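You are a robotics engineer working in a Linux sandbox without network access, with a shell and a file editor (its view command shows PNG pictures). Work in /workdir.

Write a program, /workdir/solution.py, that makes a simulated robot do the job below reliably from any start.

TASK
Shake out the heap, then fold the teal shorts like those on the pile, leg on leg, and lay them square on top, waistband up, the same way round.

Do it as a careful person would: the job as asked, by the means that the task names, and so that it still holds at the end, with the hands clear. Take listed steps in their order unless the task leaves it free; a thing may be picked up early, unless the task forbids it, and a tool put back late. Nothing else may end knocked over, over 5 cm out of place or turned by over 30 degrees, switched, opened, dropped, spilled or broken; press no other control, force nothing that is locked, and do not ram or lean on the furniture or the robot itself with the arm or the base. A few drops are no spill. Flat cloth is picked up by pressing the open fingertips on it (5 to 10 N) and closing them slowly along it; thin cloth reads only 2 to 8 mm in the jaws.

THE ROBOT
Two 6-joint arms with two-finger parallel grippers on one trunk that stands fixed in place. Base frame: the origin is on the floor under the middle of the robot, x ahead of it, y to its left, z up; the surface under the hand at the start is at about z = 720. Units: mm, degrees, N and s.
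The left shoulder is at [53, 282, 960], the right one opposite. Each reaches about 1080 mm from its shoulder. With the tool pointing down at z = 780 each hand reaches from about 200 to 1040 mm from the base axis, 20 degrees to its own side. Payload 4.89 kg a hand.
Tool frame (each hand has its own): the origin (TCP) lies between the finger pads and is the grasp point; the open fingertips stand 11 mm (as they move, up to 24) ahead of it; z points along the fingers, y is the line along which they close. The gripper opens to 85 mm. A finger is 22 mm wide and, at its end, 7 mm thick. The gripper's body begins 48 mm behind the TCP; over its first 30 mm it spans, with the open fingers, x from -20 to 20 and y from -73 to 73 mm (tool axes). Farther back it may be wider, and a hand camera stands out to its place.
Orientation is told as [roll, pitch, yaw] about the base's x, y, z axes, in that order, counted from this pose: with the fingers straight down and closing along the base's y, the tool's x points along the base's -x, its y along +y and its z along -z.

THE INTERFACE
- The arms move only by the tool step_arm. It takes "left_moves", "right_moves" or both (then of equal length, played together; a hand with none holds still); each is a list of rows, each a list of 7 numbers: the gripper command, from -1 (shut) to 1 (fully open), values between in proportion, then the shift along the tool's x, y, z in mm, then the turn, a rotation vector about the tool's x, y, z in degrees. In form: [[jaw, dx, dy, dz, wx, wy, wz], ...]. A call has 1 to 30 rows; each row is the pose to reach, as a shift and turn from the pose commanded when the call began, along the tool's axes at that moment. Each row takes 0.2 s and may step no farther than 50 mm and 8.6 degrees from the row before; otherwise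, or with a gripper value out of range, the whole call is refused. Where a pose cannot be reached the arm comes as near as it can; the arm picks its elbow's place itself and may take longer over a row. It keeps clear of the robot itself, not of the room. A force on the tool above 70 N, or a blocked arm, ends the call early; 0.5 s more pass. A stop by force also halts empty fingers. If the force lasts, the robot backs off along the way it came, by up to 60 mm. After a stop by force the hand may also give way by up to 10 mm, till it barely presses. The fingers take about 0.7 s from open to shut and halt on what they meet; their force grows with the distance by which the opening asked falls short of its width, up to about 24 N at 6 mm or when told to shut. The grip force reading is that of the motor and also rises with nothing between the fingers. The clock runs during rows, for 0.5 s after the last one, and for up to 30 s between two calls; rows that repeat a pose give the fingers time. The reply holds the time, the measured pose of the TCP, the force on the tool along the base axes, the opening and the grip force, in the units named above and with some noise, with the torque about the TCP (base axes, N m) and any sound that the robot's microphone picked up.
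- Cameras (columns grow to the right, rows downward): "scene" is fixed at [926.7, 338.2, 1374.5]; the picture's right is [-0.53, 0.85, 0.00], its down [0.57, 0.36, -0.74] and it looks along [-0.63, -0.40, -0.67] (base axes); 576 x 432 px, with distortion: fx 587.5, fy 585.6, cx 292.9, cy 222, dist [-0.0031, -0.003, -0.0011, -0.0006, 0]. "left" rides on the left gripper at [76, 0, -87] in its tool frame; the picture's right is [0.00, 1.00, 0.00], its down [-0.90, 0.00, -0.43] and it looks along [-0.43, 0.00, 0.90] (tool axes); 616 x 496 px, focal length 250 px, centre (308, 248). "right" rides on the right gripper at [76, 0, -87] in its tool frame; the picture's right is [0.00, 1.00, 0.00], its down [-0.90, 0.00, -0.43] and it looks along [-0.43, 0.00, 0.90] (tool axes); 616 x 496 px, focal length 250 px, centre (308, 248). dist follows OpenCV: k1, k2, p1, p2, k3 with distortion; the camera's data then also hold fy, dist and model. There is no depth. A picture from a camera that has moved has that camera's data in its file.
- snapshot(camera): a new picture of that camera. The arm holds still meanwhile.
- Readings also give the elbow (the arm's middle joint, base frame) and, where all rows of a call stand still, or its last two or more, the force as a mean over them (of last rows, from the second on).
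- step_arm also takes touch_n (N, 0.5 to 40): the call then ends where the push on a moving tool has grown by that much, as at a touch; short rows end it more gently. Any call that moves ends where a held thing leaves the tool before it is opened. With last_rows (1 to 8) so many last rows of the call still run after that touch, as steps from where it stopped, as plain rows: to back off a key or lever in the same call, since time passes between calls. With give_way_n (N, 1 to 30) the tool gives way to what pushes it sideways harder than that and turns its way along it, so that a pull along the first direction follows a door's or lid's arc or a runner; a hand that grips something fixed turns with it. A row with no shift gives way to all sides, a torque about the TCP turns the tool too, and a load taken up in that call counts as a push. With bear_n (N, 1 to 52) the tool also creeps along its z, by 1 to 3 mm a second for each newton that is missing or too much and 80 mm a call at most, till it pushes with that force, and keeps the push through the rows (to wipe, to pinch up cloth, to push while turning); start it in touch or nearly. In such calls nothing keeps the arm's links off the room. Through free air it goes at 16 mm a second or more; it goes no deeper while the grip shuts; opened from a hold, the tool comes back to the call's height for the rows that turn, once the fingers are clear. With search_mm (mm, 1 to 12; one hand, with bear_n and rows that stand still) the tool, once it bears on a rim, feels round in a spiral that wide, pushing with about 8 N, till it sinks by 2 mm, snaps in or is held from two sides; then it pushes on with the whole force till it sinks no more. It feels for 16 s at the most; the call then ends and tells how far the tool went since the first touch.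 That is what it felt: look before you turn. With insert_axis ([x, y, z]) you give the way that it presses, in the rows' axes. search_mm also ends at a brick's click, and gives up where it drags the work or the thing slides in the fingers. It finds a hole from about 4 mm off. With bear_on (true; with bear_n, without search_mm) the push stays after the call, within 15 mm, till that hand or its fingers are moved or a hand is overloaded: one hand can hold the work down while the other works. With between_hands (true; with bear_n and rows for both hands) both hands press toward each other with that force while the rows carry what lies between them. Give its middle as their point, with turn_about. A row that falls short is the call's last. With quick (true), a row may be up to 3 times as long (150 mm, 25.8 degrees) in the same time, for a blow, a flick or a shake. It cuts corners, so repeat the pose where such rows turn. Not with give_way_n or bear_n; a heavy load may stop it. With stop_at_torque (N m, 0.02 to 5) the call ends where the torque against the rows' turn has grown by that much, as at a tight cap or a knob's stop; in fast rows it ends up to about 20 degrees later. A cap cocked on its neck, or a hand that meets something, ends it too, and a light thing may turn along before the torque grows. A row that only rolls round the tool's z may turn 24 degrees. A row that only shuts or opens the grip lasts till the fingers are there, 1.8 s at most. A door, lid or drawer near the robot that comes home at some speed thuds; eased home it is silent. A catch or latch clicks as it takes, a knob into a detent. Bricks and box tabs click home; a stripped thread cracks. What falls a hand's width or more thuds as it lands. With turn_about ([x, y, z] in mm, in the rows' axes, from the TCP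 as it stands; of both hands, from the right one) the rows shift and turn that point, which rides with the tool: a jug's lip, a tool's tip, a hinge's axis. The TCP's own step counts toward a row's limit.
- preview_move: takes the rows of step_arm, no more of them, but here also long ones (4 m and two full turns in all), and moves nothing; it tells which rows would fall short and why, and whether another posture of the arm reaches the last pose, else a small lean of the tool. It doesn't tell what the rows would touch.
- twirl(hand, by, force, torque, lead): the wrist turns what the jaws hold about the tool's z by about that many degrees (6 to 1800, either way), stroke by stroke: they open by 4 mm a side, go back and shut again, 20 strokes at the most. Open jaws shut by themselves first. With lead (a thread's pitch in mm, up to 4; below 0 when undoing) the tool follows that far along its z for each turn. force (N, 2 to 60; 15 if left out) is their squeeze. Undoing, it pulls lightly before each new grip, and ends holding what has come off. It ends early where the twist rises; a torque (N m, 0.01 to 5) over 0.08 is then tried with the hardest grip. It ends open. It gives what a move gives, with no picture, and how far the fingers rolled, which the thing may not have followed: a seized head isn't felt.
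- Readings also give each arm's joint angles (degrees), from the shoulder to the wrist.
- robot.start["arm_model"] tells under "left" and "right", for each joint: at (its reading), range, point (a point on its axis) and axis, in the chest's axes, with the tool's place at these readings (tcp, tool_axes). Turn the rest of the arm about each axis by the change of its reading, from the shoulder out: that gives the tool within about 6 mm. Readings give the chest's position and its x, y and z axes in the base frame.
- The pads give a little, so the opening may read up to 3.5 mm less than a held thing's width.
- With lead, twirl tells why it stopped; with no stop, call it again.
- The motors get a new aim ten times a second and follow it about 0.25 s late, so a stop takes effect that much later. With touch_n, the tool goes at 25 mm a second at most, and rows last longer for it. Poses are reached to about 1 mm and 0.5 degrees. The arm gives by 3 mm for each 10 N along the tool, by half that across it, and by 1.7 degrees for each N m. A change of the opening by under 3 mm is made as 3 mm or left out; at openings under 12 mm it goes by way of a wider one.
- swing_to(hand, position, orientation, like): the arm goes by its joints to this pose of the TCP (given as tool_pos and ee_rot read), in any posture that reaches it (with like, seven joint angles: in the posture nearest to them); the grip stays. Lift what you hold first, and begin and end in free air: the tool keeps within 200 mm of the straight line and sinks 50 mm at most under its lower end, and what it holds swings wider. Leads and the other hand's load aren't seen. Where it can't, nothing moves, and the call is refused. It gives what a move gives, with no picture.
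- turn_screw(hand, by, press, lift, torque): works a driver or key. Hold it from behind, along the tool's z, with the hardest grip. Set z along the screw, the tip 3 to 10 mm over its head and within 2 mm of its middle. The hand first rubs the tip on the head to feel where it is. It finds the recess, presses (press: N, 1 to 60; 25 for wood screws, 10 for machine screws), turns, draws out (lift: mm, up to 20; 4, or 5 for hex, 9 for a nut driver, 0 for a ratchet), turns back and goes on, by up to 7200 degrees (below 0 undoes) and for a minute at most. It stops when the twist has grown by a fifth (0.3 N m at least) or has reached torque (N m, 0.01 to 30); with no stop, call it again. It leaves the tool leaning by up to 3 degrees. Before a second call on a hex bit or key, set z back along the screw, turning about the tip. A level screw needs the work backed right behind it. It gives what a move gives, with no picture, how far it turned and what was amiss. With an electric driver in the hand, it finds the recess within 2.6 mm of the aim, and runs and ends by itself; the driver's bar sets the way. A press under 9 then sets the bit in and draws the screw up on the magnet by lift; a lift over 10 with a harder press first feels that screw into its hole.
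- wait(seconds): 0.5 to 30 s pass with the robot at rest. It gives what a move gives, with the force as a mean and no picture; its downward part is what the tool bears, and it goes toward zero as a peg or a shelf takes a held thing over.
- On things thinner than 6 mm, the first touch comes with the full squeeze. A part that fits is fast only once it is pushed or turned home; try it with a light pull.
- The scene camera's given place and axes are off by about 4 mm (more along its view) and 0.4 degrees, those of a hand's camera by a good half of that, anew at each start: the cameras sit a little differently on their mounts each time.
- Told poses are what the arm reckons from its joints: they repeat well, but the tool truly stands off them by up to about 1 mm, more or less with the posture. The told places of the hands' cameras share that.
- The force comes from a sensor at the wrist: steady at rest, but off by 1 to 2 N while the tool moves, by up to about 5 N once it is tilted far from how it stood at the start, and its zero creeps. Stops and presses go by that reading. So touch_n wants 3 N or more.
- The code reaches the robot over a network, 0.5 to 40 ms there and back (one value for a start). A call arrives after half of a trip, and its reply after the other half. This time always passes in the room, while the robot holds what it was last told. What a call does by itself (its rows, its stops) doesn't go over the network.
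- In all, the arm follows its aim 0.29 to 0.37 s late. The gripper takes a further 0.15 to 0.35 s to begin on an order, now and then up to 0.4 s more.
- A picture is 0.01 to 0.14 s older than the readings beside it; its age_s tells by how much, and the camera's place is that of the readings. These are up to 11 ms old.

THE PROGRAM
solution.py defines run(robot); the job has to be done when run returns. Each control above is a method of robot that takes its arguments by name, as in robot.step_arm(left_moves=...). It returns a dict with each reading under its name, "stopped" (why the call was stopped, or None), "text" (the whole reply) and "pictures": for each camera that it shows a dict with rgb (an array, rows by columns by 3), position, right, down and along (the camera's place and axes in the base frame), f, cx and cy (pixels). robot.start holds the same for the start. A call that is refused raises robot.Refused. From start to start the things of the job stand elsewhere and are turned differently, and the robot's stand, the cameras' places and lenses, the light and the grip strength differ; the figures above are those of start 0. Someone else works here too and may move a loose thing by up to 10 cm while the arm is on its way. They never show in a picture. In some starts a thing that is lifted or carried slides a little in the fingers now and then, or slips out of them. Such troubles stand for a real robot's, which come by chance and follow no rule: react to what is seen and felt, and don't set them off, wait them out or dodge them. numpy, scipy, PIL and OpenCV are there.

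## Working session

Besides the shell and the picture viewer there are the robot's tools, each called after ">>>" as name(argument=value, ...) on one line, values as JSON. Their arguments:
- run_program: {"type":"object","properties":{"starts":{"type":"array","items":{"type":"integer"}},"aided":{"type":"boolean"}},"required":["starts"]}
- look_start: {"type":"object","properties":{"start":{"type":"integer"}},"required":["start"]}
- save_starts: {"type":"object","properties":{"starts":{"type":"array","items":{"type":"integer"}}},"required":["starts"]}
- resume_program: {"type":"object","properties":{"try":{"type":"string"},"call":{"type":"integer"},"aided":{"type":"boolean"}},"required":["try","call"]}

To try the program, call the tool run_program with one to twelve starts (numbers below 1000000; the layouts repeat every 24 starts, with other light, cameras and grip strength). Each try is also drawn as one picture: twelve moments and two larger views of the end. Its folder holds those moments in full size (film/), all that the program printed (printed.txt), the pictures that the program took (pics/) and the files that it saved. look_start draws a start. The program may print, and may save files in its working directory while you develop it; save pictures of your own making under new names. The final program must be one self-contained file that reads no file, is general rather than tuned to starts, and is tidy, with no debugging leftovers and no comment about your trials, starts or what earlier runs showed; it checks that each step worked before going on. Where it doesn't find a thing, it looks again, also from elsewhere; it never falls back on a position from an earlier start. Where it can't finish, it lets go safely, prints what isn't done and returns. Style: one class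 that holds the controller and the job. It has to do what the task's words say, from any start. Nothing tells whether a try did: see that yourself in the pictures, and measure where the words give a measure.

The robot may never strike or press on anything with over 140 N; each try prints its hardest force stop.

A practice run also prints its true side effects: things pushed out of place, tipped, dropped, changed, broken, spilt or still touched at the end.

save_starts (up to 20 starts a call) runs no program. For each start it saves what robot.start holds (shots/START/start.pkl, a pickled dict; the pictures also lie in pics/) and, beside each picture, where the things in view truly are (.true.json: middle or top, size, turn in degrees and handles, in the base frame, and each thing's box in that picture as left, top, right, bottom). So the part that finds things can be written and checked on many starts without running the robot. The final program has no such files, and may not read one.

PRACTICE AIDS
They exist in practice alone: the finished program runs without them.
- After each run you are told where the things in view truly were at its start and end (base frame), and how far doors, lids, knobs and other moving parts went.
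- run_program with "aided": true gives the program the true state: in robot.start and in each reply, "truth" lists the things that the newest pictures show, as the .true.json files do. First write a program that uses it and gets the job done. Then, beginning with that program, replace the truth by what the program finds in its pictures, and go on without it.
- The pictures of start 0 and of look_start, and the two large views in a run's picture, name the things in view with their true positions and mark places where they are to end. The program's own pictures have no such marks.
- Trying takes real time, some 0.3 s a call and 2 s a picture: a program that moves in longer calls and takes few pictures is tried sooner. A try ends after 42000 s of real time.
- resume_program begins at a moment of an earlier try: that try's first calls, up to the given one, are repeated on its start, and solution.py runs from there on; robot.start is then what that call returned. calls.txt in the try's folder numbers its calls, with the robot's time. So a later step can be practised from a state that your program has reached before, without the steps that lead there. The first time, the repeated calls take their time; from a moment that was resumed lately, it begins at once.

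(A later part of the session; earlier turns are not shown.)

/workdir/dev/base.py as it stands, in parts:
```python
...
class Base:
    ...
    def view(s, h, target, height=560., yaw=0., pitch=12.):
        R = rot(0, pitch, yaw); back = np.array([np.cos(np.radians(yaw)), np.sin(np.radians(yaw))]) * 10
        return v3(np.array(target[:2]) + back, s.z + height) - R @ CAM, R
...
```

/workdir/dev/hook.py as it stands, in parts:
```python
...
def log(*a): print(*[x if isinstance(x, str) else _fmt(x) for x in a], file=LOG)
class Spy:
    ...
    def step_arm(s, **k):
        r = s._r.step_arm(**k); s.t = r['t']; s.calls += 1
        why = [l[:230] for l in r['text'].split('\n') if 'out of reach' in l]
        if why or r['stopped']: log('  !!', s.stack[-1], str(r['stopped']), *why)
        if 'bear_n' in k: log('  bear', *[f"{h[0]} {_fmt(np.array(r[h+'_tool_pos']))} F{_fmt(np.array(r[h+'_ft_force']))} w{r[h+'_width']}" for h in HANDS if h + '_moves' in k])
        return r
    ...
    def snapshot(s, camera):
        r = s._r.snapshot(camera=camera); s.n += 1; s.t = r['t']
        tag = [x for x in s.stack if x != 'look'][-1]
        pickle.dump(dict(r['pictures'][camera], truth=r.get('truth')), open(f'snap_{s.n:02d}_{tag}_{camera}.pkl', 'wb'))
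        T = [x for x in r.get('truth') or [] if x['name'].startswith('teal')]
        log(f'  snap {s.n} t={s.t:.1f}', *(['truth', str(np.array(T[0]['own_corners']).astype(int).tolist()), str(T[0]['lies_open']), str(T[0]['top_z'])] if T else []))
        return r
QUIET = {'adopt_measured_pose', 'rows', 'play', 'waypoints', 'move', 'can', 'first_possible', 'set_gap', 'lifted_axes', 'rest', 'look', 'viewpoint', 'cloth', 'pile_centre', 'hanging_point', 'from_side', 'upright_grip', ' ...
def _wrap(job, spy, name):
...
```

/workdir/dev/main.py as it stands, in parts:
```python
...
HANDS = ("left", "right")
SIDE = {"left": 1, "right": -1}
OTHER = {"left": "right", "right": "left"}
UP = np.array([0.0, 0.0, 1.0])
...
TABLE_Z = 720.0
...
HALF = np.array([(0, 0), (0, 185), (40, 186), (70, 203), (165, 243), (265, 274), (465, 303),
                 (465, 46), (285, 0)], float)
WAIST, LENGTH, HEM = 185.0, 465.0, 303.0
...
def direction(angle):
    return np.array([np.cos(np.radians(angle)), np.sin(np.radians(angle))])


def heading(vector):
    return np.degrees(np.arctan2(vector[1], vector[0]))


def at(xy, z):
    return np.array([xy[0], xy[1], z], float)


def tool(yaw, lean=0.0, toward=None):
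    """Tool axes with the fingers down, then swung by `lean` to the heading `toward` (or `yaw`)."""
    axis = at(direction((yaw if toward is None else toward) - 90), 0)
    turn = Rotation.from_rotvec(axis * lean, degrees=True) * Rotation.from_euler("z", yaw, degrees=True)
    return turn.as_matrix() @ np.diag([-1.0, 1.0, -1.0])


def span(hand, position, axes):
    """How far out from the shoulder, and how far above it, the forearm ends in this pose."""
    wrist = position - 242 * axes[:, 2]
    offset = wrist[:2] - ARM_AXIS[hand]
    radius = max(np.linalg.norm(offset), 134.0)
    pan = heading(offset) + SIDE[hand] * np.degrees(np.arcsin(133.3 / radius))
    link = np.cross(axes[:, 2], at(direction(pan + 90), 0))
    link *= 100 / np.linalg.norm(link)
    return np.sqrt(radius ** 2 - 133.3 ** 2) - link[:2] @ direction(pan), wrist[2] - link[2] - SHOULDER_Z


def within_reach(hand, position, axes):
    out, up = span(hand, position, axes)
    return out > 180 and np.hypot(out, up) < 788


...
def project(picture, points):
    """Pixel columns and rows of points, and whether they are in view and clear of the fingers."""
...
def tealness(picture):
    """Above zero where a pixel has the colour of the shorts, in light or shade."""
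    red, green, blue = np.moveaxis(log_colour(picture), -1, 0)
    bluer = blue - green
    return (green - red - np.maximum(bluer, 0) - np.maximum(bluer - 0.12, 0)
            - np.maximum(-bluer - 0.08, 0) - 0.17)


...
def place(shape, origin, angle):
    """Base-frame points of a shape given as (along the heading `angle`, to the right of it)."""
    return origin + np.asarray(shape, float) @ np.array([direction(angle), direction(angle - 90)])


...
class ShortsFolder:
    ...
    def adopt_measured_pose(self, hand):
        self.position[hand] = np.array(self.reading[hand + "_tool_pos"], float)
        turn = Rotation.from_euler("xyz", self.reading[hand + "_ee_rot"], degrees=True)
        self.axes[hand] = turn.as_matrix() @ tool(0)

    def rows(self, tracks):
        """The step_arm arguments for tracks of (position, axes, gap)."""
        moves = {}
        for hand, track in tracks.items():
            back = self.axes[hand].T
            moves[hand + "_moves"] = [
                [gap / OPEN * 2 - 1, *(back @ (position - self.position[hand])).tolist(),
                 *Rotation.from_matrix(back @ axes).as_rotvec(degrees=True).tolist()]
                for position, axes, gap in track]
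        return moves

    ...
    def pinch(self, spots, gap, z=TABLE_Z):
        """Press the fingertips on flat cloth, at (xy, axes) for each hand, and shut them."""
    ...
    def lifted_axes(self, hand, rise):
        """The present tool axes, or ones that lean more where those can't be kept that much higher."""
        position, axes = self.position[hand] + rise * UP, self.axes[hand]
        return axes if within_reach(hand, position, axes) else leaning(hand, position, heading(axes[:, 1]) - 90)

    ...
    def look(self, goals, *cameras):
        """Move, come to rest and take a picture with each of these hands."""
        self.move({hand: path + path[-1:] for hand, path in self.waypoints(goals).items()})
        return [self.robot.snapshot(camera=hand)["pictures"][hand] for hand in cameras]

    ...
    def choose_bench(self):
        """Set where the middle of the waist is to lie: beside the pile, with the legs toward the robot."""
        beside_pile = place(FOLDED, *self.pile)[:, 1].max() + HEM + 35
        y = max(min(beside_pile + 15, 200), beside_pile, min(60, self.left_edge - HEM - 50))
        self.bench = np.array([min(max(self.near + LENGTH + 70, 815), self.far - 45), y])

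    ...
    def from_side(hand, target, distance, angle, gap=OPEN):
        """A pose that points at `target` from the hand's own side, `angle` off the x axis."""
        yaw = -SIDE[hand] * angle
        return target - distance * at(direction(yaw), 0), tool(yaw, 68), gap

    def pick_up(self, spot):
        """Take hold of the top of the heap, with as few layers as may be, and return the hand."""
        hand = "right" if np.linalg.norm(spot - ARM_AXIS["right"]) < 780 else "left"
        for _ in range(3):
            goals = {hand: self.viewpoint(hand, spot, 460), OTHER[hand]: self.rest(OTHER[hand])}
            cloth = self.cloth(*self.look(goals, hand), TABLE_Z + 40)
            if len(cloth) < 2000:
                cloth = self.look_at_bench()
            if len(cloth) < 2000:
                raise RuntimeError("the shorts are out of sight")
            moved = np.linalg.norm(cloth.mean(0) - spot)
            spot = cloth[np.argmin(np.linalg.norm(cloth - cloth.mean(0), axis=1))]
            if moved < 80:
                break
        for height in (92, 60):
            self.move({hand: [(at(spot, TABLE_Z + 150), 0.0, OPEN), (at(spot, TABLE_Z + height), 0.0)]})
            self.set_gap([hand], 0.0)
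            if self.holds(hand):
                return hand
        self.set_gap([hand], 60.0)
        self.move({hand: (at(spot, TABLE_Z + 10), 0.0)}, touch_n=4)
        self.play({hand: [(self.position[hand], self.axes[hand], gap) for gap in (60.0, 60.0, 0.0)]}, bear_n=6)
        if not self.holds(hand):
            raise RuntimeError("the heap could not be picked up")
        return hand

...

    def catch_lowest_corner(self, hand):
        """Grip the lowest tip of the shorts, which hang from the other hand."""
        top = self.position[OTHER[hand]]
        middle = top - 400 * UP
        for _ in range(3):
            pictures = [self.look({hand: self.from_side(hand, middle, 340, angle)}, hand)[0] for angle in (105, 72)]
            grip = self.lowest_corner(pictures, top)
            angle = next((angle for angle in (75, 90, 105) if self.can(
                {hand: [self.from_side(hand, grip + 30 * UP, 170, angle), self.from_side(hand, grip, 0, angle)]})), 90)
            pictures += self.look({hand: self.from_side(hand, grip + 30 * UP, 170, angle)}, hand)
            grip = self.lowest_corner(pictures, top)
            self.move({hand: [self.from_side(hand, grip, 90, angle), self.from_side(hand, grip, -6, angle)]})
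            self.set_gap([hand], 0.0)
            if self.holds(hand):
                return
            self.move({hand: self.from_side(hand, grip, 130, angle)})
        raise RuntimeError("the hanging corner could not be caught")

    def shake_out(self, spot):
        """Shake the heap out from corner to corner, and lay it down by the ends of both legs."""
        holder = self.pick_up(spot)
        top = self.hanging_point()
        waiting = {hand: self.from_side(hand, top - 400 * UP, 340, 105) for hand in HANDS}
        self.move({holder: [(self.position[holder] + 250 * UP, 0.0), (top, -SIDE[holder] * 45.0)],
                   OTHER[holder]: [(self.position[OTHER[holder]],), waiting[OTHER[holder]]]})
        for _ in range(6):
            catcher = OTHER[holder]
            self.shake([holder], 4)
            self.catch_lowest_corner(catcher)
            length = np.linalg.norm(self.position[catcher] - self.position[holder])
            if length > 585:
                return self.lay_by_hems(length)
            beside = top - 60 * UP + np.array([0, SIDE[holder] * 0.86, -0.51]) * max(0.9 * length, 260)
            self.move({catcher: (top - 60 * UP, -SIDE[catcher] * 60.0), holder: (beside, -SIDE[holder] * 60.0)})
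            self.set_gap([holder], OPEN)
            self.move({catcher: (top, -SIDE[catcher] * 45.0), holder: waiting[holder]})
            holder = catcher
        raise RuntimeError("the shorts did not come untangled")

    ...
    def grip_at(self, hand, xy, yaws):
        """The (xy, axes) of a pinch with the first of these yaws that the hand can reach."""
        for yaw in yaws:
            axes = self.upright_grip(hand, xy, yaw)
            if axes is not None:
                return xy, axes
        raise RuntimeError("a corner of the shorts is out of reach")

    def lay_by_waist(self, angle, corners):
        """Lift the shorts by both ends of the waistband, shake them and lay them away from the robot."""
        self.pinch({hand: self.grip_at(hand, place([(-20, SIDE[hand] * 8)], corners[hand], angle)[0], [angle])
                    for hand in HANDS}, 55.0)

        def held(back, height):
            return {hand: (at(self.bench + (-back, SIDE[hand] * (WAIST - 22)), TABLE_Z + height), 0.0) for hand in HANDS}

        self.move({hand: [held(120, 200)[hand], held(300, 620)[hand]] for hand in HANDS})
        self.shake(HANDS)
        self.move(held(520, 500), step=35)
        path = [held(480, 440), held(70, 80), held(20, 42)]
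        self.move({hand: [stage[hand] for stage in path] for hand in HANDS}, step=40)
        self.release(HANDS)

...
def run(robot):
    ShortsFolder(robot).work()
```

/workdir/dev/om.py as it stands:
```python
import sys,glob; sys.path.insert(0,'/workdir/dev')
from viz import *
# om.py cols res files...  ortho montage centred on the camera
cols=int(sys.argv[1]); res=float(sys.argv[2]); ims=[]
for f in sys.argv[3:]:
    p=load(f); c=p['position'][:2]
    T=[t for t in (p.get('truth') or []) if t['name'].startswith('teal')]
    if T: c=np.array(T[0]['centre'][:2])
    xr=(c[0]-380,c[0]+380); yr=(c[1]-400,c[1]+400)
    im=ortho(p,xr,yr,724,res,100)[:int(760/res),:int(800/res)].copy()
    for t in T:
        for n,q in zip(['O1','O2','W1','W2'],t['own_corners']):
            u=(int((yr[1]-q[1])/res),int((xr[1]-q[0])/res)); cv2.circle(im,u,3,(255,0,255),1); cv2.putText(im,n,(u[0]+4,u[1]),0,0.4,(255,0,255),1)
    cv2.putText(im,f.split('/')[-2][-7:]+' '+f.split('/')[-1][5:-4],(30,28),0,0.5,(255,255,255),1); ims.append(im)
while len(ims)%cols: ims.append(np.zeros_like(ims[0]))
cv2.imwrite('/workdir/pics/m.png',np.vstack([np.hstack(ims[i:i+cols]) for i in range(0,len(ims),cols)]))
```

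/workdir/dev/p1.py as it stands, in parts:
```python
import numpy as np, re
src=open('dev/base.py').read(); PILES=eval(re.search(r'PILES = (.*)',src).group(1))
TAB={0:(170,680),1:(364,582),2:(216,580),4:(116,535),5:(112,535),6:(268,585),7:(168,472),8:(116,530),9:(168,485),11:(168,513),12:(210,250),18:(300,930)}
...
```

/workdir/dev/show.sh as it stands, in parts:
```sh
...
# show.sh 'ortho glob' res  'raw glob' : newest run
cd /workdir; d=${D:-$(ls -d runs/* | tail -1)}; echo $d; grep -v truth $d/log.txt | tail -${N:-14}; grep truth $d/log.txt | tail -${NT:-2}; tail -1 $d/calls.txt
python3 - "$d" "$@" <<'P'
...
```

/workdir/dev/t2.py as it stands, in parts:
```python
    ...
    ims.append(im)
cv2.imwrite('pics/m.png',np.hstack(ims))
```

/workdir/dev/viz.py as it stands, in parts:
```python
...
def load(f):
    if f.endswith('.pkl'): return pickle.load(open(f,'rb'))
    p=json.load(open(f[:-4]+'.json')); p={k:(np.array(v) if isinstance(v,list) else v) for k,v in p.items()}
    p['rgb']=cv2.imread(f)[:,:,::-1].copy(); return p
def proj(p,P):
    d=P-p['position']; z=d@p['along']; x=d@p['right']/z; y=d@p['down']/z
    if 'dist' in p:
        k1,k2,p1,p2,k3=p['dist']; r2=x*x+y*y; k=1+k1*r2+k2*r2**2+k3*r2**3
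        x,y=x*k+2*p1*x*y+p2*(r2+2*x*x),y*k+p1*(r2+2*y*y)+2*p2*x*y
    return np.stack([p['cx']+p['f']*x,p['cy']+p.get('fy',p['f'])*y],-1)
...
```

```bash
cd /workdir && sed -i "s/s.n += 1; s.t = r\['t'\]/s.n += 1/" dev/hook.py && cat > dev/mock.py <<'E'
"""dry run of solution.py: kinematics and crude pictures only"""
import sys,re,pickle,os,numpy as np,cv2
from scipy.spatial.transform import Rotation as Rot
os.makedirs('/tmp/mock',exist_ok=True); os.chdir('/tmp/mock'); sys.path.insert(0,'/workdir'); sys.dont_write_bytecode=True
import solution as M
PILES=eval(re.search(r'PILES = (.*)',open('/workdir/dev/base.py').read()).group(1)); PILES[19]=[335,-306,-83]
TAB={0:(170,680),1:(364,582),2:(216,580),4:(116,535),5:(112,535),6:(268,585),7:(168,472),8:(116,530),9:(168,485),11:(168,513),12:(210,250),18:(300,930)}
rng=np.random.default_rng(0); TEX=cv2.GaussianBlur(rng.normal(0,1,(900,900)).astype(np.float32),(0,0),2.5)*0.9
class Refused(Exception): pass
class Robot:
    Refused=Refused
    def __init__(s,no):
        s.start=pickle.load(open(f'/workdir/shots/{no}/start.pkl','rb')); s.t=0; s.job=None
        px,py,yaw=PILES[no]; s.near,s.left=TAB.get(no,(px-230,py+940)); s.pile=(np.array([px,py])-M.place([(134,152)],0,yaw+90)[0],yaw+90)
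        s.p={h:np.array(s.start[h+'_tool_pos'],float) for h in M.HANDS}; s.R={h:Rot.from_euler('xyz',s.start[h+'_ee_rot'],degrees=True).as_matrix()@M.tool(0) for h in M.HANDS}; s.j={h:1 for h in M.HANDS}
        s.state='heap'; s.heap=None; s.warn=[]; s.calls=0
    def stack(s):
        f=sys._getframe(); out=[]
        while f:
            out.append(f.f_code.co_name)
            if isinstance(f.f_locals.get('self'),M.ShortsFolder): s.job=f.f_locals['self']
            if f.f_code.co_name=='survey' and 'heap' in f.f_locals: s.heap=f.f_locals['heap']
            f=f.f_back
        return out
    def poses(s,h,rows): return [(s.p[h]+s.R[h]@r[1:4],s.R[h]@Rot.from_rotvec(r[4:],degrees=True).as_matrix(),r[0]) for r in rows]
    def bad(s,h,p,R):
        o,u=M.span(h,p,R[:,:]); return np.hypot(o,u)>812 or (o<148 and u<250)
    def preview_move(s,**k):
        return {'text':'would fall short' if any(s.bad(h,p,R) for h in M.HANDS if h+'_moves' in k for p,R,_ in s.poses(h,k[h+'_moves'])) else 'ok'}
    def step_arm(s,**k):
        st=s.stack(); n={len(k[h+'_moves']) for h in M.HANDS if h+'_moves' in k}; assert len(n)==1 and max(n)<=30; s.t+=0.2*max(n)+0.5; q=3 if k.get('quick') else 1; s.calls+=1
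        where=[x for x in st[1:] if x not in ('play','move','look','step_arm','g','<genexpr>','<listcomp>')][:2]
        for h in M.HANDS:
            for p,R,j in s.poses(h,k.get(h+'_moves',[])):
                assert -1<=j<=1 and np.linalg.norm(p-s.p[h])<=50*q and np.degrees(Rot.from_matrix(s.R[h].T@R).magnitude())<=8.6*q,(h,p,s.p[h])
                s.p[h],s.R[h],s.j[h]=p,R,j
                w=None
                if s.bad(h,p,R): w='reach'
                if (p+R@[76,0,-87])[2]<760 or (p+24*R[:,2])[2]<715: w='low'
                if w and not any(x[:3]==(w,h,where) for x in s.warn): s.warn.append((w,h,where,p.round().tolist(),np.round(M.span(h,p,R)).tolist()))
        for name,state in (('lay_by_hems','flat'),('lay_by_waist','flat'),('fold_leg_on_leg','half'),('lay_on_pile','done')):
            if name in st: s.state=state
        if 'catch_lowest_corner' in st: s.state='hang'
        r={'t':s.t,'stopped':None,'text':''}
        for h in M.HANDS:
            r[h+'_tool_pos']=s.p[h].tolist(); r[h+'_ee_rot']=Rot.from_matrix(s.R[h]@M.tool(0)).as_euler('xyz',degrees=True).tolist(); r[h+'_width']=max((s.j[h]+1)*42.5,2.5+(5 if 'lay_on_pile' in st else 0)); r[h+'_ft_force']=[0,0,0]
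        return r
    def snapshot(s,camera):
        st=s.stack(); R=s.R[camera]; p=dict(position=s.p[camera]+R@[76,0,-87],right=R@[0,1,0],down=R@[-.902,0,-.431],along=R@[-.431,0,.902],f=250.,cx=308.,cy=248.)
        v,u=np.indices((496,616)); d=p['along']+((u-308)/250)[...,None]*p['right']+((v-248)/250)[...,None]*p['down']
        hit=lambda z:(p['position']+d*((z-p['position'][2])/np.minimum(d[...,2],-1e-3))[...,None])[...,:2]
        X=hit(720); on=(X[...,0]>s.near)&(X[...,0]<s.near+800)&(X[...,1]<s.left)&(X[...,1]>s.left-1200); X=np.where(on[...,None],X,hit(0))
        t=cv2.remap(TEX,(X[...,0]/4%899).astype(np.float32),(X[...,1]/4%899).astype(np.float32),1); im=np.clip((1+t)[...,None]*np.array([180,130,85.])*np.where(on,1,.8)[...,None],0,255).astype(np.uint8)
        def poly(Q,z,c):
            a,b,_=M.project(p,np.c_[Q,np.full(len(Q),z)]); cv2.fillPoly(im,[np.round(np.c_[a,b]*8).astype(np.int32)],c,shift=3)
        if np.all((np.c_[M.place(M.FOLDED,*s.pile),np.full(9,751)]-p['position'])@p['along']>20): poly(M.place(M.FOLDED,*s.pile),751,(190,190,195))
        T=(90,150,150); b=s.job.bench
        if s.state=='heap': poly(s.heap+np.array([M.direction(a)*115 for a in range(0,360,20)]),760,T)
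        if s.state=='flat': poly(M.place(np.vstack([M.HALF,M.HALF[::-1]*[1,-1]]),b,180),726,T)
        if s.state=='half' and not (s.j['left']<0 and s.j['right']<0): poly(M.place(M.HALF*[1,-1],b,180),730,T)
        if s.state=='done' and s.j['left']>-1: poly(M.place(M.FOLDED,*s.pile),770,T)
        if s.state=='hang':
            top=s.p[M.OTHER[camera]]
            if getattr(s,'last',None)!=camera: s.L=400 if getattr(s,'last',None) is None else 650; s.last=camera
            for z in range(0,s.L,10):
                r=min(z*.3+5,(s.L-z)*.7+2); poly(top[:2]+np.array([M.direction(a)*r for a in range(0,360,30)]),top[2]-z,T); poly(top[:2]+np.array([M.direction(a)*r for a in range(0,360,30)]),top[2]-z-5,T)
                a,bb,_=M.project(p,np.array([top-[0,0,z]])); cv2.circle(im,(int(a[0]),int(bb[0])),int(r*250/np.linalg.norm(top-[0,0,z]-p['position'])*.8),T,-1)
        p['rgb']=im; return {'pictures':{camera:p}}
for no in map(int,sys.argv[1:]) if sys.argv[1:] else range(24):
    r=Robot(no); M.run(r); print(no,r.state,int(r.t),r.calls,r.job.bench.round(),*r.warn)
E
cat dev/main.py dev/hook.py > solution.py; time python3 dev/mock.py | cut -c1-330; tail -12 /tmp/mock/log.txt | cut -c1-200
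```

```text
EXC 'rgb'
    r = s._r.snapshot(camera=camera); s.n += 1
  File "/workdir/dev/mock.py", line 56, in snapshot
    if np.all((np.c_[M.place(M.FOLDED,*s.pile),np.full(9,751)]-p['position'])@p['along']>20): poly(M.place(M.FOLDED,*s.pile),751,(190,190,195))
                                                                                              ~~~~^^^^^^^^^^^^^^^^^^^^^^^^^^^^^^^^^^^^^^^^^^^^^
  File "/workdir/dev/mock.py", line 55, in poly
    a,b,_=M.project(p,np.c_[Q,np.full(len(Q),z)]); cv2.fillPoly(im,[np.round(np.c_[a,b]*8).astype(np.int32)],c,shift=3)
          ~~~~~~~~~^^^^^^^^^^^^^^^^^^^^^^^^^^^^^^
  File "/workdir/solution.py", line 90, in project
    seen = clear & (row > 1) & (column > 1) & (column < picture["rgb"].shape[1] - 2)
                                                        ~~~~~~~^^^^^^^
KeyError: 'rgb'
Traceback (most recent call last):
  File "/workdir/dev/mock.py", line 70, in <module>
    r=Robot(no); M.run(r); print(no,r.state,int(r.t),r.calls,r.job.bench.round(),*r.warn)
                                                             ^^^^^^^^^^^^^^^^^
AttributeError: 'NoneType' object has no attribute 'round'

real	0m0.458s
user	0m0.599s
sys	0m0.057s
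```

```bash
cd /workdir && sed -i 's/f=250.,cx=308.,cy=248.)/f=250.,cx=308.,cy=248.,rgb=np.zeros((496,616,3)))/' dev/mock.py; time python3 dev/mock.py | cut -c1-330; grep -A12 Traceback /tmp/mock/log.txt | cut -c1-200
```

```text
0 flat 73 36 [815. 275.]
1 flat 73 36 [896. 110.]
2 flat 73 36 [815. 145.]
3 flat 73 36 [815. 319.]
4 flat 73 36 [815.  80.]
5 flat 73 36 [815. 110.]
6 flat 73 36 [815. 173.]
7 flat 73 36 [815.  79.]
8 flat 73 36 [815. 102.]
9 flat 73 36 [815. 106.]
10 flat 73 36 [815. 262.]
11 flat 73 36 [815. 148.]
12 flat 73 36 [ 815. -114.] ('reach', 'right', ['shake_out', 'work'], [708.0, -545.0, 1150.0], [727.0, 369.0]) ('reach', 'right', ['catch_lowest_corner', 'shake_out'], [708.0, -545.0, 1150.0], [727.0, 369.0])
13 flat 73 36 [815  60]
14 flat 73 36 [815. 197.]
15 flat 73 36 [815. 114.]
16 flat 73 36 [815. 151.]
17 flat 73 36 [815. 138.]
EXC a corner of the shorts is out of reach
18 flat 53 27 [832. 424.]
19 flat 73 36 [815. 202.]
20 flat 73 36 [815. 203.]
21 flat 73 36 [815. 229.]
22 flat 74 36 [964. 143.] ('reach', 'right', ['shake_out', 'work'], [797.0, -352.0, 1150.0], [740.0, 362.0]) ('reach', 'right', ['catch_lowest_corner', 'shake_out'], [797.0, -352.0, 1150.0], [740.0, 362.0]) ('reach', 'left', ['shake_out', 'work'], [797.0, 305.0, 1150.0], [730.0, 360.0]) ('reach', 'left', ['catch_lowest_corner', 
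23 flat 73 36 [815 200]
Traceback (most recent call last):
  File "/workdir/solution.py", line 626, in run
    try: dev_job(job)
         ~~~~~~~^^^^^
  File "/workdir/solution.py", line 621, in dev_job
    def dev_job(job): job.work()
                      ~~~~~~~~^^
  File "/workdir/solution.py", line 572, in work
    self.lay_by_waist(*waist[1:])
    ~~~~~~~~~~~~~~~~~^^^^^^^^^^^^
  File "/workdir/solution.py", line 615, in g
    r = f(*a, **k); log(f'{t0:.1f}-{spy.t:.1f}', name, '' if name in ('find_pile', 'measure_table') else a, '->', r, *(['w', [job.reading[h + '_width'] for h in HANDS]] if name in ('shake', 'catch_low
  File "/workdir/solution.py", line 551, in lay_by_waist
real	0m21.068s
user	0m28.325s
sys	0m2.163s
```

```bash
cd /workdir && python3 - <<'P'
s=open('dev/main.py').read()
s=s.replace('''    def pick_up(self, spot):''','''    def side_views(self, hand, top):
        """Two poses from which the hand sees, from different sides, what hangs from `top`."""
        views = [self.from_side(hand, top - 400 * UP, 340, angle) for angle in range(105, 40, -5)]
        views = [view for view in views if within_reach(hand, *view[:2])][:8]
        return views[0], views[-1]

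    def pick_up(self, spot):''')
s=s.replace('''        middle = top - 400 * UP
''','')
s=s.replace('''[self.look({hand: self.from_side(hand, middle, 340, angle)}, hand)[0] for angle in (105, 72)]''','''[self.look({hand: view}, hand)[0] for view in self.side_views(hand, top)]''')
s=s.replace('''self.from_side(hand, top - 400 * UP, 340, 105) for hand''','''self.side_views(hand, top)[0] for hand''')
s=s.replace('''        self.pinch({hand: self.grip_at(hand, place([(-20, SIDE[hand] * 8)], corners[hand], angle)[0], [angle])
                    for hand in HANDS}, 55.0)

        def held(back, height):
            return {hand: (at(self.bench + (-back, SIDE[hand] * (WAIST - 22)), TABLE_Z + height), 0.0) for hand in HANDS}
''','''        self.pinch({hand: self.grip_at(hand, place([(-20, SIDE[hand] * 8)], corners[hand], angle)[0],
                                       angle - SIDE[hand] * np.array([0, 20, 40])) for hand in HANDS}, 55.0)
        yaw = {hand: yaw_of(self.axes[hand]) - angle for hand in HANDS}

        def held(back, height):
            return {hand: (at(self.bench + (-back, SIDE[hand] * (WAIST - 22)), TABLE_Z + height), yaw[hand])
                    for hand in HANDS}
''')
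s=s.replace('''heading(axes[:, 1]) - 90)''','''yaw_of(axes))''')
s=s.replace('''def span(hand''','''def yaw_of(axes):
    return heading((axes[1, 1], -axes[0, 1]))


def span(hand''')
s=s.replace("self.bench = np.array([min(max(self.near + LENGTH + 70, 815), self.far - 45), y])","self.bench = np.array([min(max(self.near + LENGTH + 70, 815), self.far - 45), y], float)")
open('dev/main.py','w').write(s)
h=open('dev/hook.py').read().replace("'from_side',","'from_side', 'side_views',")
open('dev/hook.py','w').write(h)
P
cat dev/main.py dev/hook.py > solution.py; python3 dev/mock.py 1 12 18 22| cut -c1-330
```

```text
1 flat 73 36 [896. 110.]
12 flat 73 36 [ 815. -114.]
18 flat 73 36 [832. 424.]
22 flat 74 36 [964. 143.]
```

>>> run_program(starts=[36,42,43,46,37,45], aided=true)

```text
start 36: the program ran to its end; ended at 59 s after 42 calls; force stops 0; side effects: wj shorts is still touched; picture: runs/016_start36/film.png
truly, at the start (base frame, mm): teal shorts middle [595.0, -290.0, 752.0], its own corners (two of the hem, then the upper outer ends) [[603.0, -241.0, 721.0], [493.0, -254.0, 721.0], [480.0, -369.0, 725.0], [619.0, -387.0, 723.0]], the middle of its top edge [517.0, -318.0, 721.0], 18% lying open; folded grey shorts middle [463.0, -694.0, 744.0], turned -75.0 degrees; folded blue shorts middle [452.0, -691.0, 728.0], turned -76.0 degrees
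truly, at the end (base frame, mm): teal shorts middle [643.0, -196.0, 1327.0], its own corners (two of the hem, then the upper outer ends) [[604.0, -223.0, 1098.0], [612.0, -259.0, 1333.0], [646.0, -227.0, 1229.0], [648.0, -131.0, 1123.0]], the middle of its top edge [767.0, -201.0, 1230.0], 12% lying open
EXC the hanging corner could not be caught

start 42: the program ran to its end; ended at 91 s after 53 calls; force stops 0; side effects: none; picture: runs/016_start42/film.png
truly, at the start (base frame, mm): teal shorts middle [680.0, 356.0, 752.0], its own corners (two of the hem, then the upper outer ends) [[692.0, 404.0, 721.0], [581.0, 400.0, 721.0], [559.0, 287.0, 725.0], [696.0, 257.0, 723.0]], the middle of its top edge [600.0, 334.0, 721.0], 18% lying open; folded grey shorts middle [554.0, -70.0, 744.0], turned -92.0 degrees; folded blue shorts middle [543.0, -74.0, 728.0], turned -93.0 degrees
truly, at the end (base frame, mm): teal shorts middle [599.0, 452.0, 726.0], its own corners (two of the hem, then the upper outer ends) [[397.0, 118.0, 733.0], [419.0, 730.0, 726.0], [783.0, 682.0, 728.0], [841.0, 309.0, 737.0]], the middle of its top edge [821.0, 491.0, 722.0], 76% lying open; folded grey shorts middle [554.0, -70.0, 744.0], turned -92.0 degrees; folded blue shorts middle [543.0, -74.0, 728.0], turned -93.0 degrees
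EXC a corner of the shorts is out of reach

start 43: the program ran to its end; ended at 79 s after 41 calls; force stops 0; side effects: none; picture: runs/016_start43/film.png
truly, at the start (base frame, mm): teal shorts middle [577.0, 116.0, 752.0], its own corners (two of the hem, then the upper outer ends) [[568.0, 164.0, 721.0], [469.0, 113.0, 721.0], [498.0, 1.0, 725.0], [634.0, 33.0, 723.0]], the middle of its top edge [514.0, 62.0, 721.0], 18% lying open; folded grey shorts middle [335.0, -306.0, 744.0], turned -83.0 degrees; folded blue shorts middle [326.0, -306.0, 728.0], turned -84.0 degrees
truly, at the end (base frame, mm): teal shorts middle [479.0, 263.0, 737.0], its own corners (two of the hem, then the upper outer ends) [[428.0, 490.0, 733.0], [375.0, -109.0, 731.0], [660.0, 255.0, 727.0], [403.0, 518.0, 761.0]], the middle of its top edge [534.0, 395.0, 731.0], 38% lying open; folded grey shorts middle [335.0, -306.0, 744.0], turned -83.0 degrees; folded blue shorts middle [326.0, -306.0, 728.0], turned -84.0 degrees
EXC no waist

start 46: the program ran to its end; ended at 147 s after 93 calls; force stops 0; side effects: wj shorts is still touched; picture: runs/016_start46/film.png
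truly, at the start (base frame, mm): teal shorts middle [784.0, 21.0, 752.0], its own corners (two of the hem, then the upper outer ends) [[802.0, 67.0, 721.0], [691.0, 77.0, 721.0], [655.0, -32.0, 725.0], [786.0, -79.0, 723.0]], the middle of its top edge [702.0, 10.0, 721.0], 18% lying open; folded grey shorts middle [660.0, -373.0, 744.0], turned -87.0 degrees; folded blue shorts middle [650.0, -377.0, 728.0], turned -88.0 degrees
truly, at the end (base frame, mm): teal shorts middle [711.0, -11.0, 1165.0], its own corners (two of the hem, then the upper outer ends) [[699.0, -51.0, 1518.0], [785.0, -16.0, 860.0], [647.0, 9.0, 907.0], [607.0, -41.0, 1142.0]], the middle of its top edge [724.0, -97.0, 1042.0], 12% lying open; folded grey shorts middle [660.0, -373.0, 744.0], turned -87.0 degrees; folded blue shorts middle [650.0, -377.0, 728.0], turned -88.0 degrees
EXC the hanging corner could not be caught

start 37: the program ran to its end; ended at 75 s after 49 calls; force stops 0; side effects: none; picture: runs/016_start37/film.png
truly, at the start (base frame, mm): teal shorts middle [617.0, -28.0, 752.0], its own corners (two of the hem, then the upper outer ends) [[620.0, 22.0, 721.0], [511.0, -2.0, 721.0], [510.0, -118.0, 725.0], [650.0, -122.0, 723.0]], the middle of its top edge [542.0, -63.0, 721.0], 18% lying open; folded grey shorts middle [468.0, -489.0, 744.0], turned -100.0 degrees; folded blue shorts middle [459.0, -484.0, 728.0], turned -101.0 degrees
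truly, at the end (base frame, mm): teal shorts middle [664.0, -534.0, 746.0], its own corners (two of the hem, then the upper outer ends) [[749.0, -629.0, 722.0], [645.0, -661.0, 734.0], [702.0, -666.0, 729.0], [647.0, -593.0, 721.0]], the middle of its top edge [780.0, -524.0, 721.0], 18% lying open; folded grey shorts middle [468.0, -489.0, 744.0], turned -100.0 degrees; folded blue shorts middle [459.0, -484.0, 728.0], turned -101.0 degrees
EXC nothing hangs from the hand

start 45: the program ran to its end; ended at 114 s after 61 calls; force stops 0; side effects: none; picture: runs/016_start45/film.png
truly, at the start (base frame, mm): teal shorts middle [644.0, 70.0, 752.0], its own corners (two of the hem, then the upper outer ends) [[642.0, 119.0, 721.0], [537.0, 83.0, 721.0], [549.0, -32.0, 725.0], [688.0, -20.0, 723.0]], the middle of its top edge [574.0, 26.0, 721.0], 18% lying open; folded grey shorts middle [470.0, -293.0, 744.0], turned -75.0 degrees; folded blue shorts middle [459.0, -289.0, 728.0], turned -76.0 degrees
truly, at the end (base frame, mm): teal shorts middle [578.0, 232.0, 725.0], its own corners (two of the hem, then the upper outer ends) [[344.0, 531.0, 727.0], [348.0, -33.0, 729.0], [812.0, 48.0, 733.0], [812.0, 404.0, 731.0]], the middle of its top edge [805.0, 226.0, 722.0], 90% lying open; folded grey shorts middle [470.0, -293.0, 744.0], turned -75.0 degrees; folded blue shorts middle [459.0, -289.0, 728.0], turned -76.0 degrees
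```

```bash
cd /workdir; cat > dev/lg.sh <<'E'
#!/bin/bash
# lg.sh run-prefix [regex]
for d in /workdir/runs/$1*; do echo "== $(basename $d)"; grep -E "${2:-RAISED|!!|preview|bear|catch_|find_waist|pick_up|survey|shake }" $d/log.txt | sed -E 's/\(<[^>]*>\)//; s/catch_lowest_corner/catch/; s/ -> None//' | cut -c1-${W:-170}; done
E
chmod +x dev/lg.sh; dev/lg.sh 016 'RAISED|!!|preview|bear|catch_|find_waist|pick_up'; grep -E "snap|lowest" runs/016_start36/log.txt | sed -n 5,18p | cut -c1-150
```

```text
== 016_start36
5.7-13.6 pick_up ([592, -296]) -> right w (85, 3.20)
22.5-58.7 catch RAISED the hanging corner could not be caught
5.7-58.7 shake_out RAISED the hanging corner could not be caught
    r = f(*a, **k); log(f'{t0:.1f}-{spy.t:.1f}', name, '' if name in ('find_pile', 'measure_table') else a, '->', r, *(['w', [job.reading[h + '_width'] for h in HANDS]] i
    self.catch(catcher)
    r = f(*a, **k); log(f'{t0:.1f}-{spy.t:.1f}', name, '' if name in ('find_pile', 'measure_table') else a, '->', r, *(['w', [job.reading[h + '_width'] for h in HANDS]] i
  File "solution.py", line 489, in catch
== 016_start37
5.1-13.6 pick_up ([615, -30]) -> right w (85, 3.10)
22.7-60.1 catch (left) w (2.10, 3.10)
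74.8-74.8 lowest_corner RAISED nothing hangs from the hand
71.8-74.8 catch RAISED nothing hangs from the hand
5.1-74.8 shake_out RAISED nothing hangs from the hand
    r = f(*a, **k); log(f'{t0:.1f}-{spy.t:.1f}', name, '' if name in ('find_pile', 'measure_table') else a, '->', r, *(['w', [job.reading[h + '_width'] for h in HANDS]] i
    self.catch(catcher)
    r = f(*a, **k); log(f'{t0:.1f}-{spy.t:.1f}', name, '' if name in ('find_pile', 'measure_table') else a, '->', r, *(['w', [job.reading[h + '_width'] for h in HANDS]] i
  File "solution.py", line 479, in catch
    r = f(*a, **k); log(f'{t0:.1f}-{spy.t:.1f}', name, '' if name in ('find_pile', 'measure_table') else a, '->', r, *(['w', [job.reading[h + '_width'] for h in HANDS]] i
== 016_start42
5.1-17.5 pick_up ([680, 345]) -> left w (10, 85)
26.4-38.7 catch (right) w (9.70, 3.20)
49.1-72.8 catch (left) w (2.80, 3.20)
90.9-90.9 find_waist  -> ([811, 496], 9.24, {left:[780, 682], right:[841, 310]})
90.9-90.9 lay_by_waist RAISED a corner of the shorts is out of reach
    r = f(*a, **k); log(f'{t0:.1f}-{spy.t:.1f}', name, '' if name in ('find_pile', 'measure_table') else a, '->', r, *(['w', [job.reading[h + '_width'] for h in HANDS]] i
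== 016_start43
5.1-13.8 pick_up ([564, 127]) -> right w (85, 4.20)
24.2-36.3 catch (left) w (1.90, 4.20)
48.4-61.4 catch (right) w (1.90, 1.90)
79.0-79.0 find_waist 
== 016_start45
5.1-12.8 pick_up ([639, 82]) -> right w (85, 3.10)
21.5-35.3 catch (left) w (2.70, 3.10)
46.4-70.4 catch (right) w (2.70, 2.00)
87.7-87.7 find_waist  -> ([790, 260], 6.68, {left:[768, 447], right:[812, 73]})
  bear l [750, 435, 747] F[1, -4, 7] w3.1 r [792, 82, 748] F[2, 7, 8] w3.1
114.2-114.2 find_waist  -> ([812, 226], 0.00, {left:[812, 405], right:[812, 47]})
== 016_start46
5.1-17.4 pick_up ([776, 36]) -> left w (11, 85)
25.9-38.2 catch (right) w (9.20, 2.70)
49.0-75.8 catch (left) w (38, 2.70)
87.2-96.2 catch (right) w (37, 2.10)
107.2-146.6 catch RAISED the hanging corner could not be caught
5.1-146.6 shake_out RAISED the hanging corner could not be caught
    r = f(*a, **k); log(f'{t0:.1f}-{spy.t:.1f}', name, '' if name in ('find_pile', 'measure_table') else a, '->', r, *(['w', [job.reading[h + '_width'] for h in HANDS]] i
    self.catch(catcher)
    r = f(*a, **k); log(f'{t0:.1f}-{spy.t:.1f}', name, '' if name in ('find_pile', 'measure_table') else a, '->', r, *(['w', [job.reading[h + '_width'] for h in HANDS]] i
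  File "solution.py", line 489, in catch
  snap 5 t=9.8 truth [[603, -241, 721], [493, -254, 721], [480, -369, 725], [619, -387, 723]] 0.18 837.0
  snap 6 t=23.5 truth [[602, -218, 1100], [612, -260, 1334], [651, -227, 1229], [650, -106, 1133]] 0.12 1553.0
  snap 7 t=25.4 truth [[606, -219, 1100], [613, -260, 1333], [651, -227, 1229], [653, -112, 1132]] 0.12 1553.0
25.4-25.4 lowest_corner ((<pic>, <pic>), [620, -220, 1550]) -> [678, -402, 1120]
  snap 8 t=28.1 truth [[612, -316, 1118], [602, -275, 1340], [663, -302, 1246], [705, -235, 1135]] 0.11 1553.0
28.1-28.1 lowest_corner ((<pic>, <pic>, <pic>), [620, -220, 1550]) -> [636, -76, 1130]
  snap 9 t=35.2 truth [[603, -222, 1099], [614, -259, 1333], [648, -224, 1228], [648, -120, 1126]] 0.13 1553.0
  snap 10 t=37.0 truth [[604, -222, 1099], [613, -260, 1334], [648, -223, 1228], [647, -118, 1127]] 0.13 1553.0
37.0-37.0 lowest_corner ((<pic>, <pic>), [620, -220, 1550]) -> [603, -226, 1120]
  snap 11 t=38.6 truth [[605, -221, 1098], [615, -262, 1334], [648, -223, 1228], [646, -119, 1126]] 0.13 1553.0
38.6-38.6 lowest_corner ((<pic>, <pic>, <pic>), [620, -220, 1550]) -> [603, -226, 1120]
  snap 12 t=49.2 truth [[604, -222, 1098], [616, -259, 1333], [648, -224, 1228], [649, -126, 1125]] 0.12 1553.0
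  snap 13 t=51.1 truth [[602, -219, 1098], [615, -261, 1333], [646, -221, 1228], [640, -122, 1125]] 0.12 1553.0
51.1-51.1 lowest_corner ((<pic>, <pic>), [620, -220, 1550]) -> [678, -414, 1115]
```

```bash
cd /workdir && sed -i 's/| sed -E/| grep -v "^    \\|File \\|shake_out RAISED" | sed -E/' dev/lg.sh && cat > dev/cv.py <<'E'
import sys,glob,re; sys.path.insert(0,'/workdir/dev')
from viz import *
import main as M
# cv.py cols dir:first-last ...  catch pictures with mask, truth and estimate
ims=[]
for a in sys.argv[2:]:
    d,r=a.split(':'); lo,hi=map(int,r.split('-')); L=open(f'runs/{d}/log.txt').read().split('\n')
    for n in range(lo,hi+1):
        f=glob.glob(f'runs/{d}/snap_{n:02d}_*')[0]; p=load(f); im=p['rgb'][:,:,::-1].copy()
        im=(255*(im/255.)**0.7).astype(np.uint8)
        cv2.drawContours(im,cv2.findContours((M.tealness(p)>0).astype(np.uint8),1,2)[0],-1,(0,255,0),1)
        i=[k for k,l in enumerate(L) if l.startswith(f'  snap {n} ')][0]; e=[l for l in L[i:] if 'lowest_corner (' in l and '->' in l]
        if e: cv2.drawMarker(im,tuple(int(x) for x in np.clip(proj(p,np.array(eval(e[0].split('->')[1]))),-999,999)),(0,0,255),0,16,2)
        for t in [t for t in p['truth'] or [] if 'teal' in t['name']]:
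            for k,q in zip(['O1','O2','W1','W2'],t['own_corners']):
                u=tuple(int(x) for x in np.clip(proj(p,np.array(q)),-999,999)); cv2.circle(im,u,4,(255,0,255),1); cv2.putText(im,k,(u[0]+4,u[1]),0,0.6,(255,0,255),2)
        im=cv2.resize(im[:380,110:510][::-1,::-1],None,fx=.62,fy=.62,interpolation=cv2.INTER_AREA); cv2.putText(im,f'{d[-2:]} {n}',(3,14),0,.5,(0,255,255),1); ims.append(im)
c=int(sys.argv[1])
while len(ims)%c: ims.append(ims[0]*0)
cv2.imwrite('pics/m.png',np.vstack([np.hstack(ims[i:i+c]) for i in range(0,len(ims),c)]))
E
python3 dev/cv.py 6 016_start36:6-11 016_start37:6-11 016_start46:9-20; grep -E "snap|lowest" runs/016_start46/log.txt | sed -n 11,45p | sed -E 's/\(\(<pic.*\) ->/->/' | cut -c1-110
```

```text
25.9-38.2 catch_lowest_corner (right) -> None w (9.20, 2.70)
  snap 9 t=50.0 truth [[704, -35, 1514], [734, 18, 885], [604, 16, 916], [804, 21, 1113]] 0.1 1562.0
  snap 10 t=52.0 truth [[704, -35, 1514], [735, -23, 884], [607, -6, 914], [803, -4, 1110]] 0.1 1561.0
52.0-52.0 lowest_corner -> [677, -235, 815]
  snap 11 t=55.0 truth [[704, -35, 1514], [741, -21, 884], [617, -27, 913], [805, 8, 1112]] 0.09 1561.0
55.0-55.0 lowest_corner -> [721, -155, 880]
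  snap 12 t=62.6 truth [[704, -34, 1514], [797, 360, 1162], [720, 306, 1169], [782, 0, 1106]] 0.23 1561.0
  snap 13 t=64.6 truth [[704, -34, 1514], [545, 352, 1162], [629, 144, 933], [797, -55, 1110]] 0.16 1561.0
64.6-64.6 lowest_corner -> [723, -90, 1040]
  snap 14 t=66.8 truth [[704, -35, 1514], [694, 162, 1081], [610, -11, 914], [785, 16, 1108]] 0.14 1562.0
66.8-66.8 lowest_corner -> [723, -90, 1040]
49.0-75.8 catch_lowest_corner (left) -> None w (38, 2.70)
  snap 15 t=88.2 truth [[726, -122, 1027], [656, 33, 1567], [694, -34, 1347], [695, -17, 1135]] 0.12 1609.0
  snap 16 t=90.1 truth [[731, -144, 1030], [656, 33, 1567], [692, -36, 1347], [693, -19, 1135]] 0.12 1609.0
90.1-90.1 lowest_corner -> [723, -142, 1060]
  snap 17 t=91.8 truth [[727, -134, 1028], [656, 33, 1567], [693, -31, 1348], [693, -12, 1136]] 0.12 1609.0
91.8-91.8 lowest_corner -> [719, -142, 1060]
87.2-96.2 catch_lowest_corner (right) -> None w (37, 2.10)
  snap 18 t=108.3 truth [[699, -51, 1516], [771, -8, 856], [659, 70, 909], [619, 59, 1149]] 0.12 1556.0
  snap 19 t=110.2 truth [[700, -51, 1518], [807, 93, 867], [651, 45, 907], [596, 6, 1145]] 0.14 1556.0
110.2-110.2 lowest_corner -> [813, -211, 795]
  snap 20 t=113.3 truth [[699, -52, 1517], [760, -83, 862], [675, 46, 905], [573, -30, 1149]] 0.12 1556.0
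113.3-113.3 lowest_corner -> [734, -146, 845]
  snap 21 t=120.9 truth [[699, -51, 1517], [784, -4, 857], [656, -9, 905], [608, -36, 1141]] 0.12 1556.0
  snap 22 t=122.8 truth [[698, -51, 1518], [759, -46, 858], [648, 1, 906], [604, -33, 1143]] 0.11 1557.0
122.8-122.8 lowest_corner -> [799, -230, 795]
  snap 23 t=126.1 truth [[699, -51, 1517], [771, -29, 859], [635, 21, 908], [600, -20, 1143]] 0.12 1556.0
126.1-126.1 lowest_corner -> [720, -155, 840]
  snap 24 t=135.8 truth [[700, -52, 1517], [749, -21, 857], [640, 28, 908], [631, 26, 1142]] 0.12 1556.0
  snap 25 t=137.8 truth [[698, -51, 1517], [750, -46, 858], [650, -9, 905], [623, -13, 1139]] 0.11 1556.0
137.8-137.8 lowest_corner -> [853, -230, 795]
  snap 26 t=141.2 truth [[698, -51, 1517], [742, -30, 856], [642, 35, 907], [587, -34, 1146]] 0.12 1556.0
141.2-141.2 lowest_corner -> [742, -182, 840]
107.2-146.6 catch_lowest_corner RAISED the hanging corner could not be caught
    r = f(*a, **k); log(f'{t0:.1f}-{spy.t:.1f}', name, '' if name in ('find_pile', 'measure_table') else a, '-
```

View /workdir/pics/m.png

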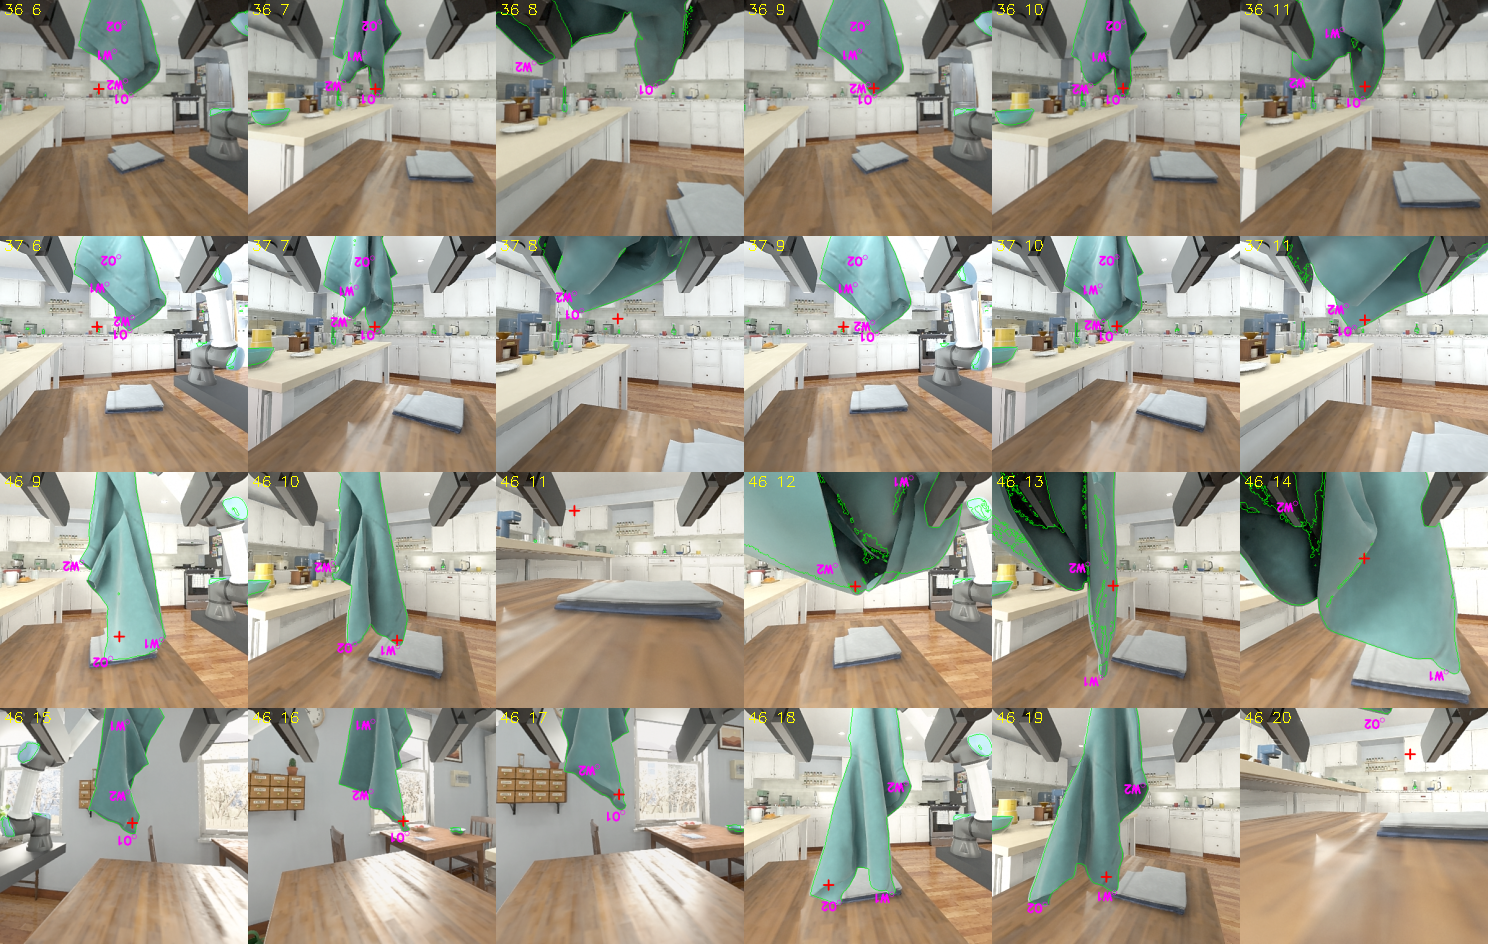

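```bash
cd /workdir && python3 dev/om.py 4 1.7 runs/016_start4[235]/snap_*look_at_bench*
```

```text
(no output)
```

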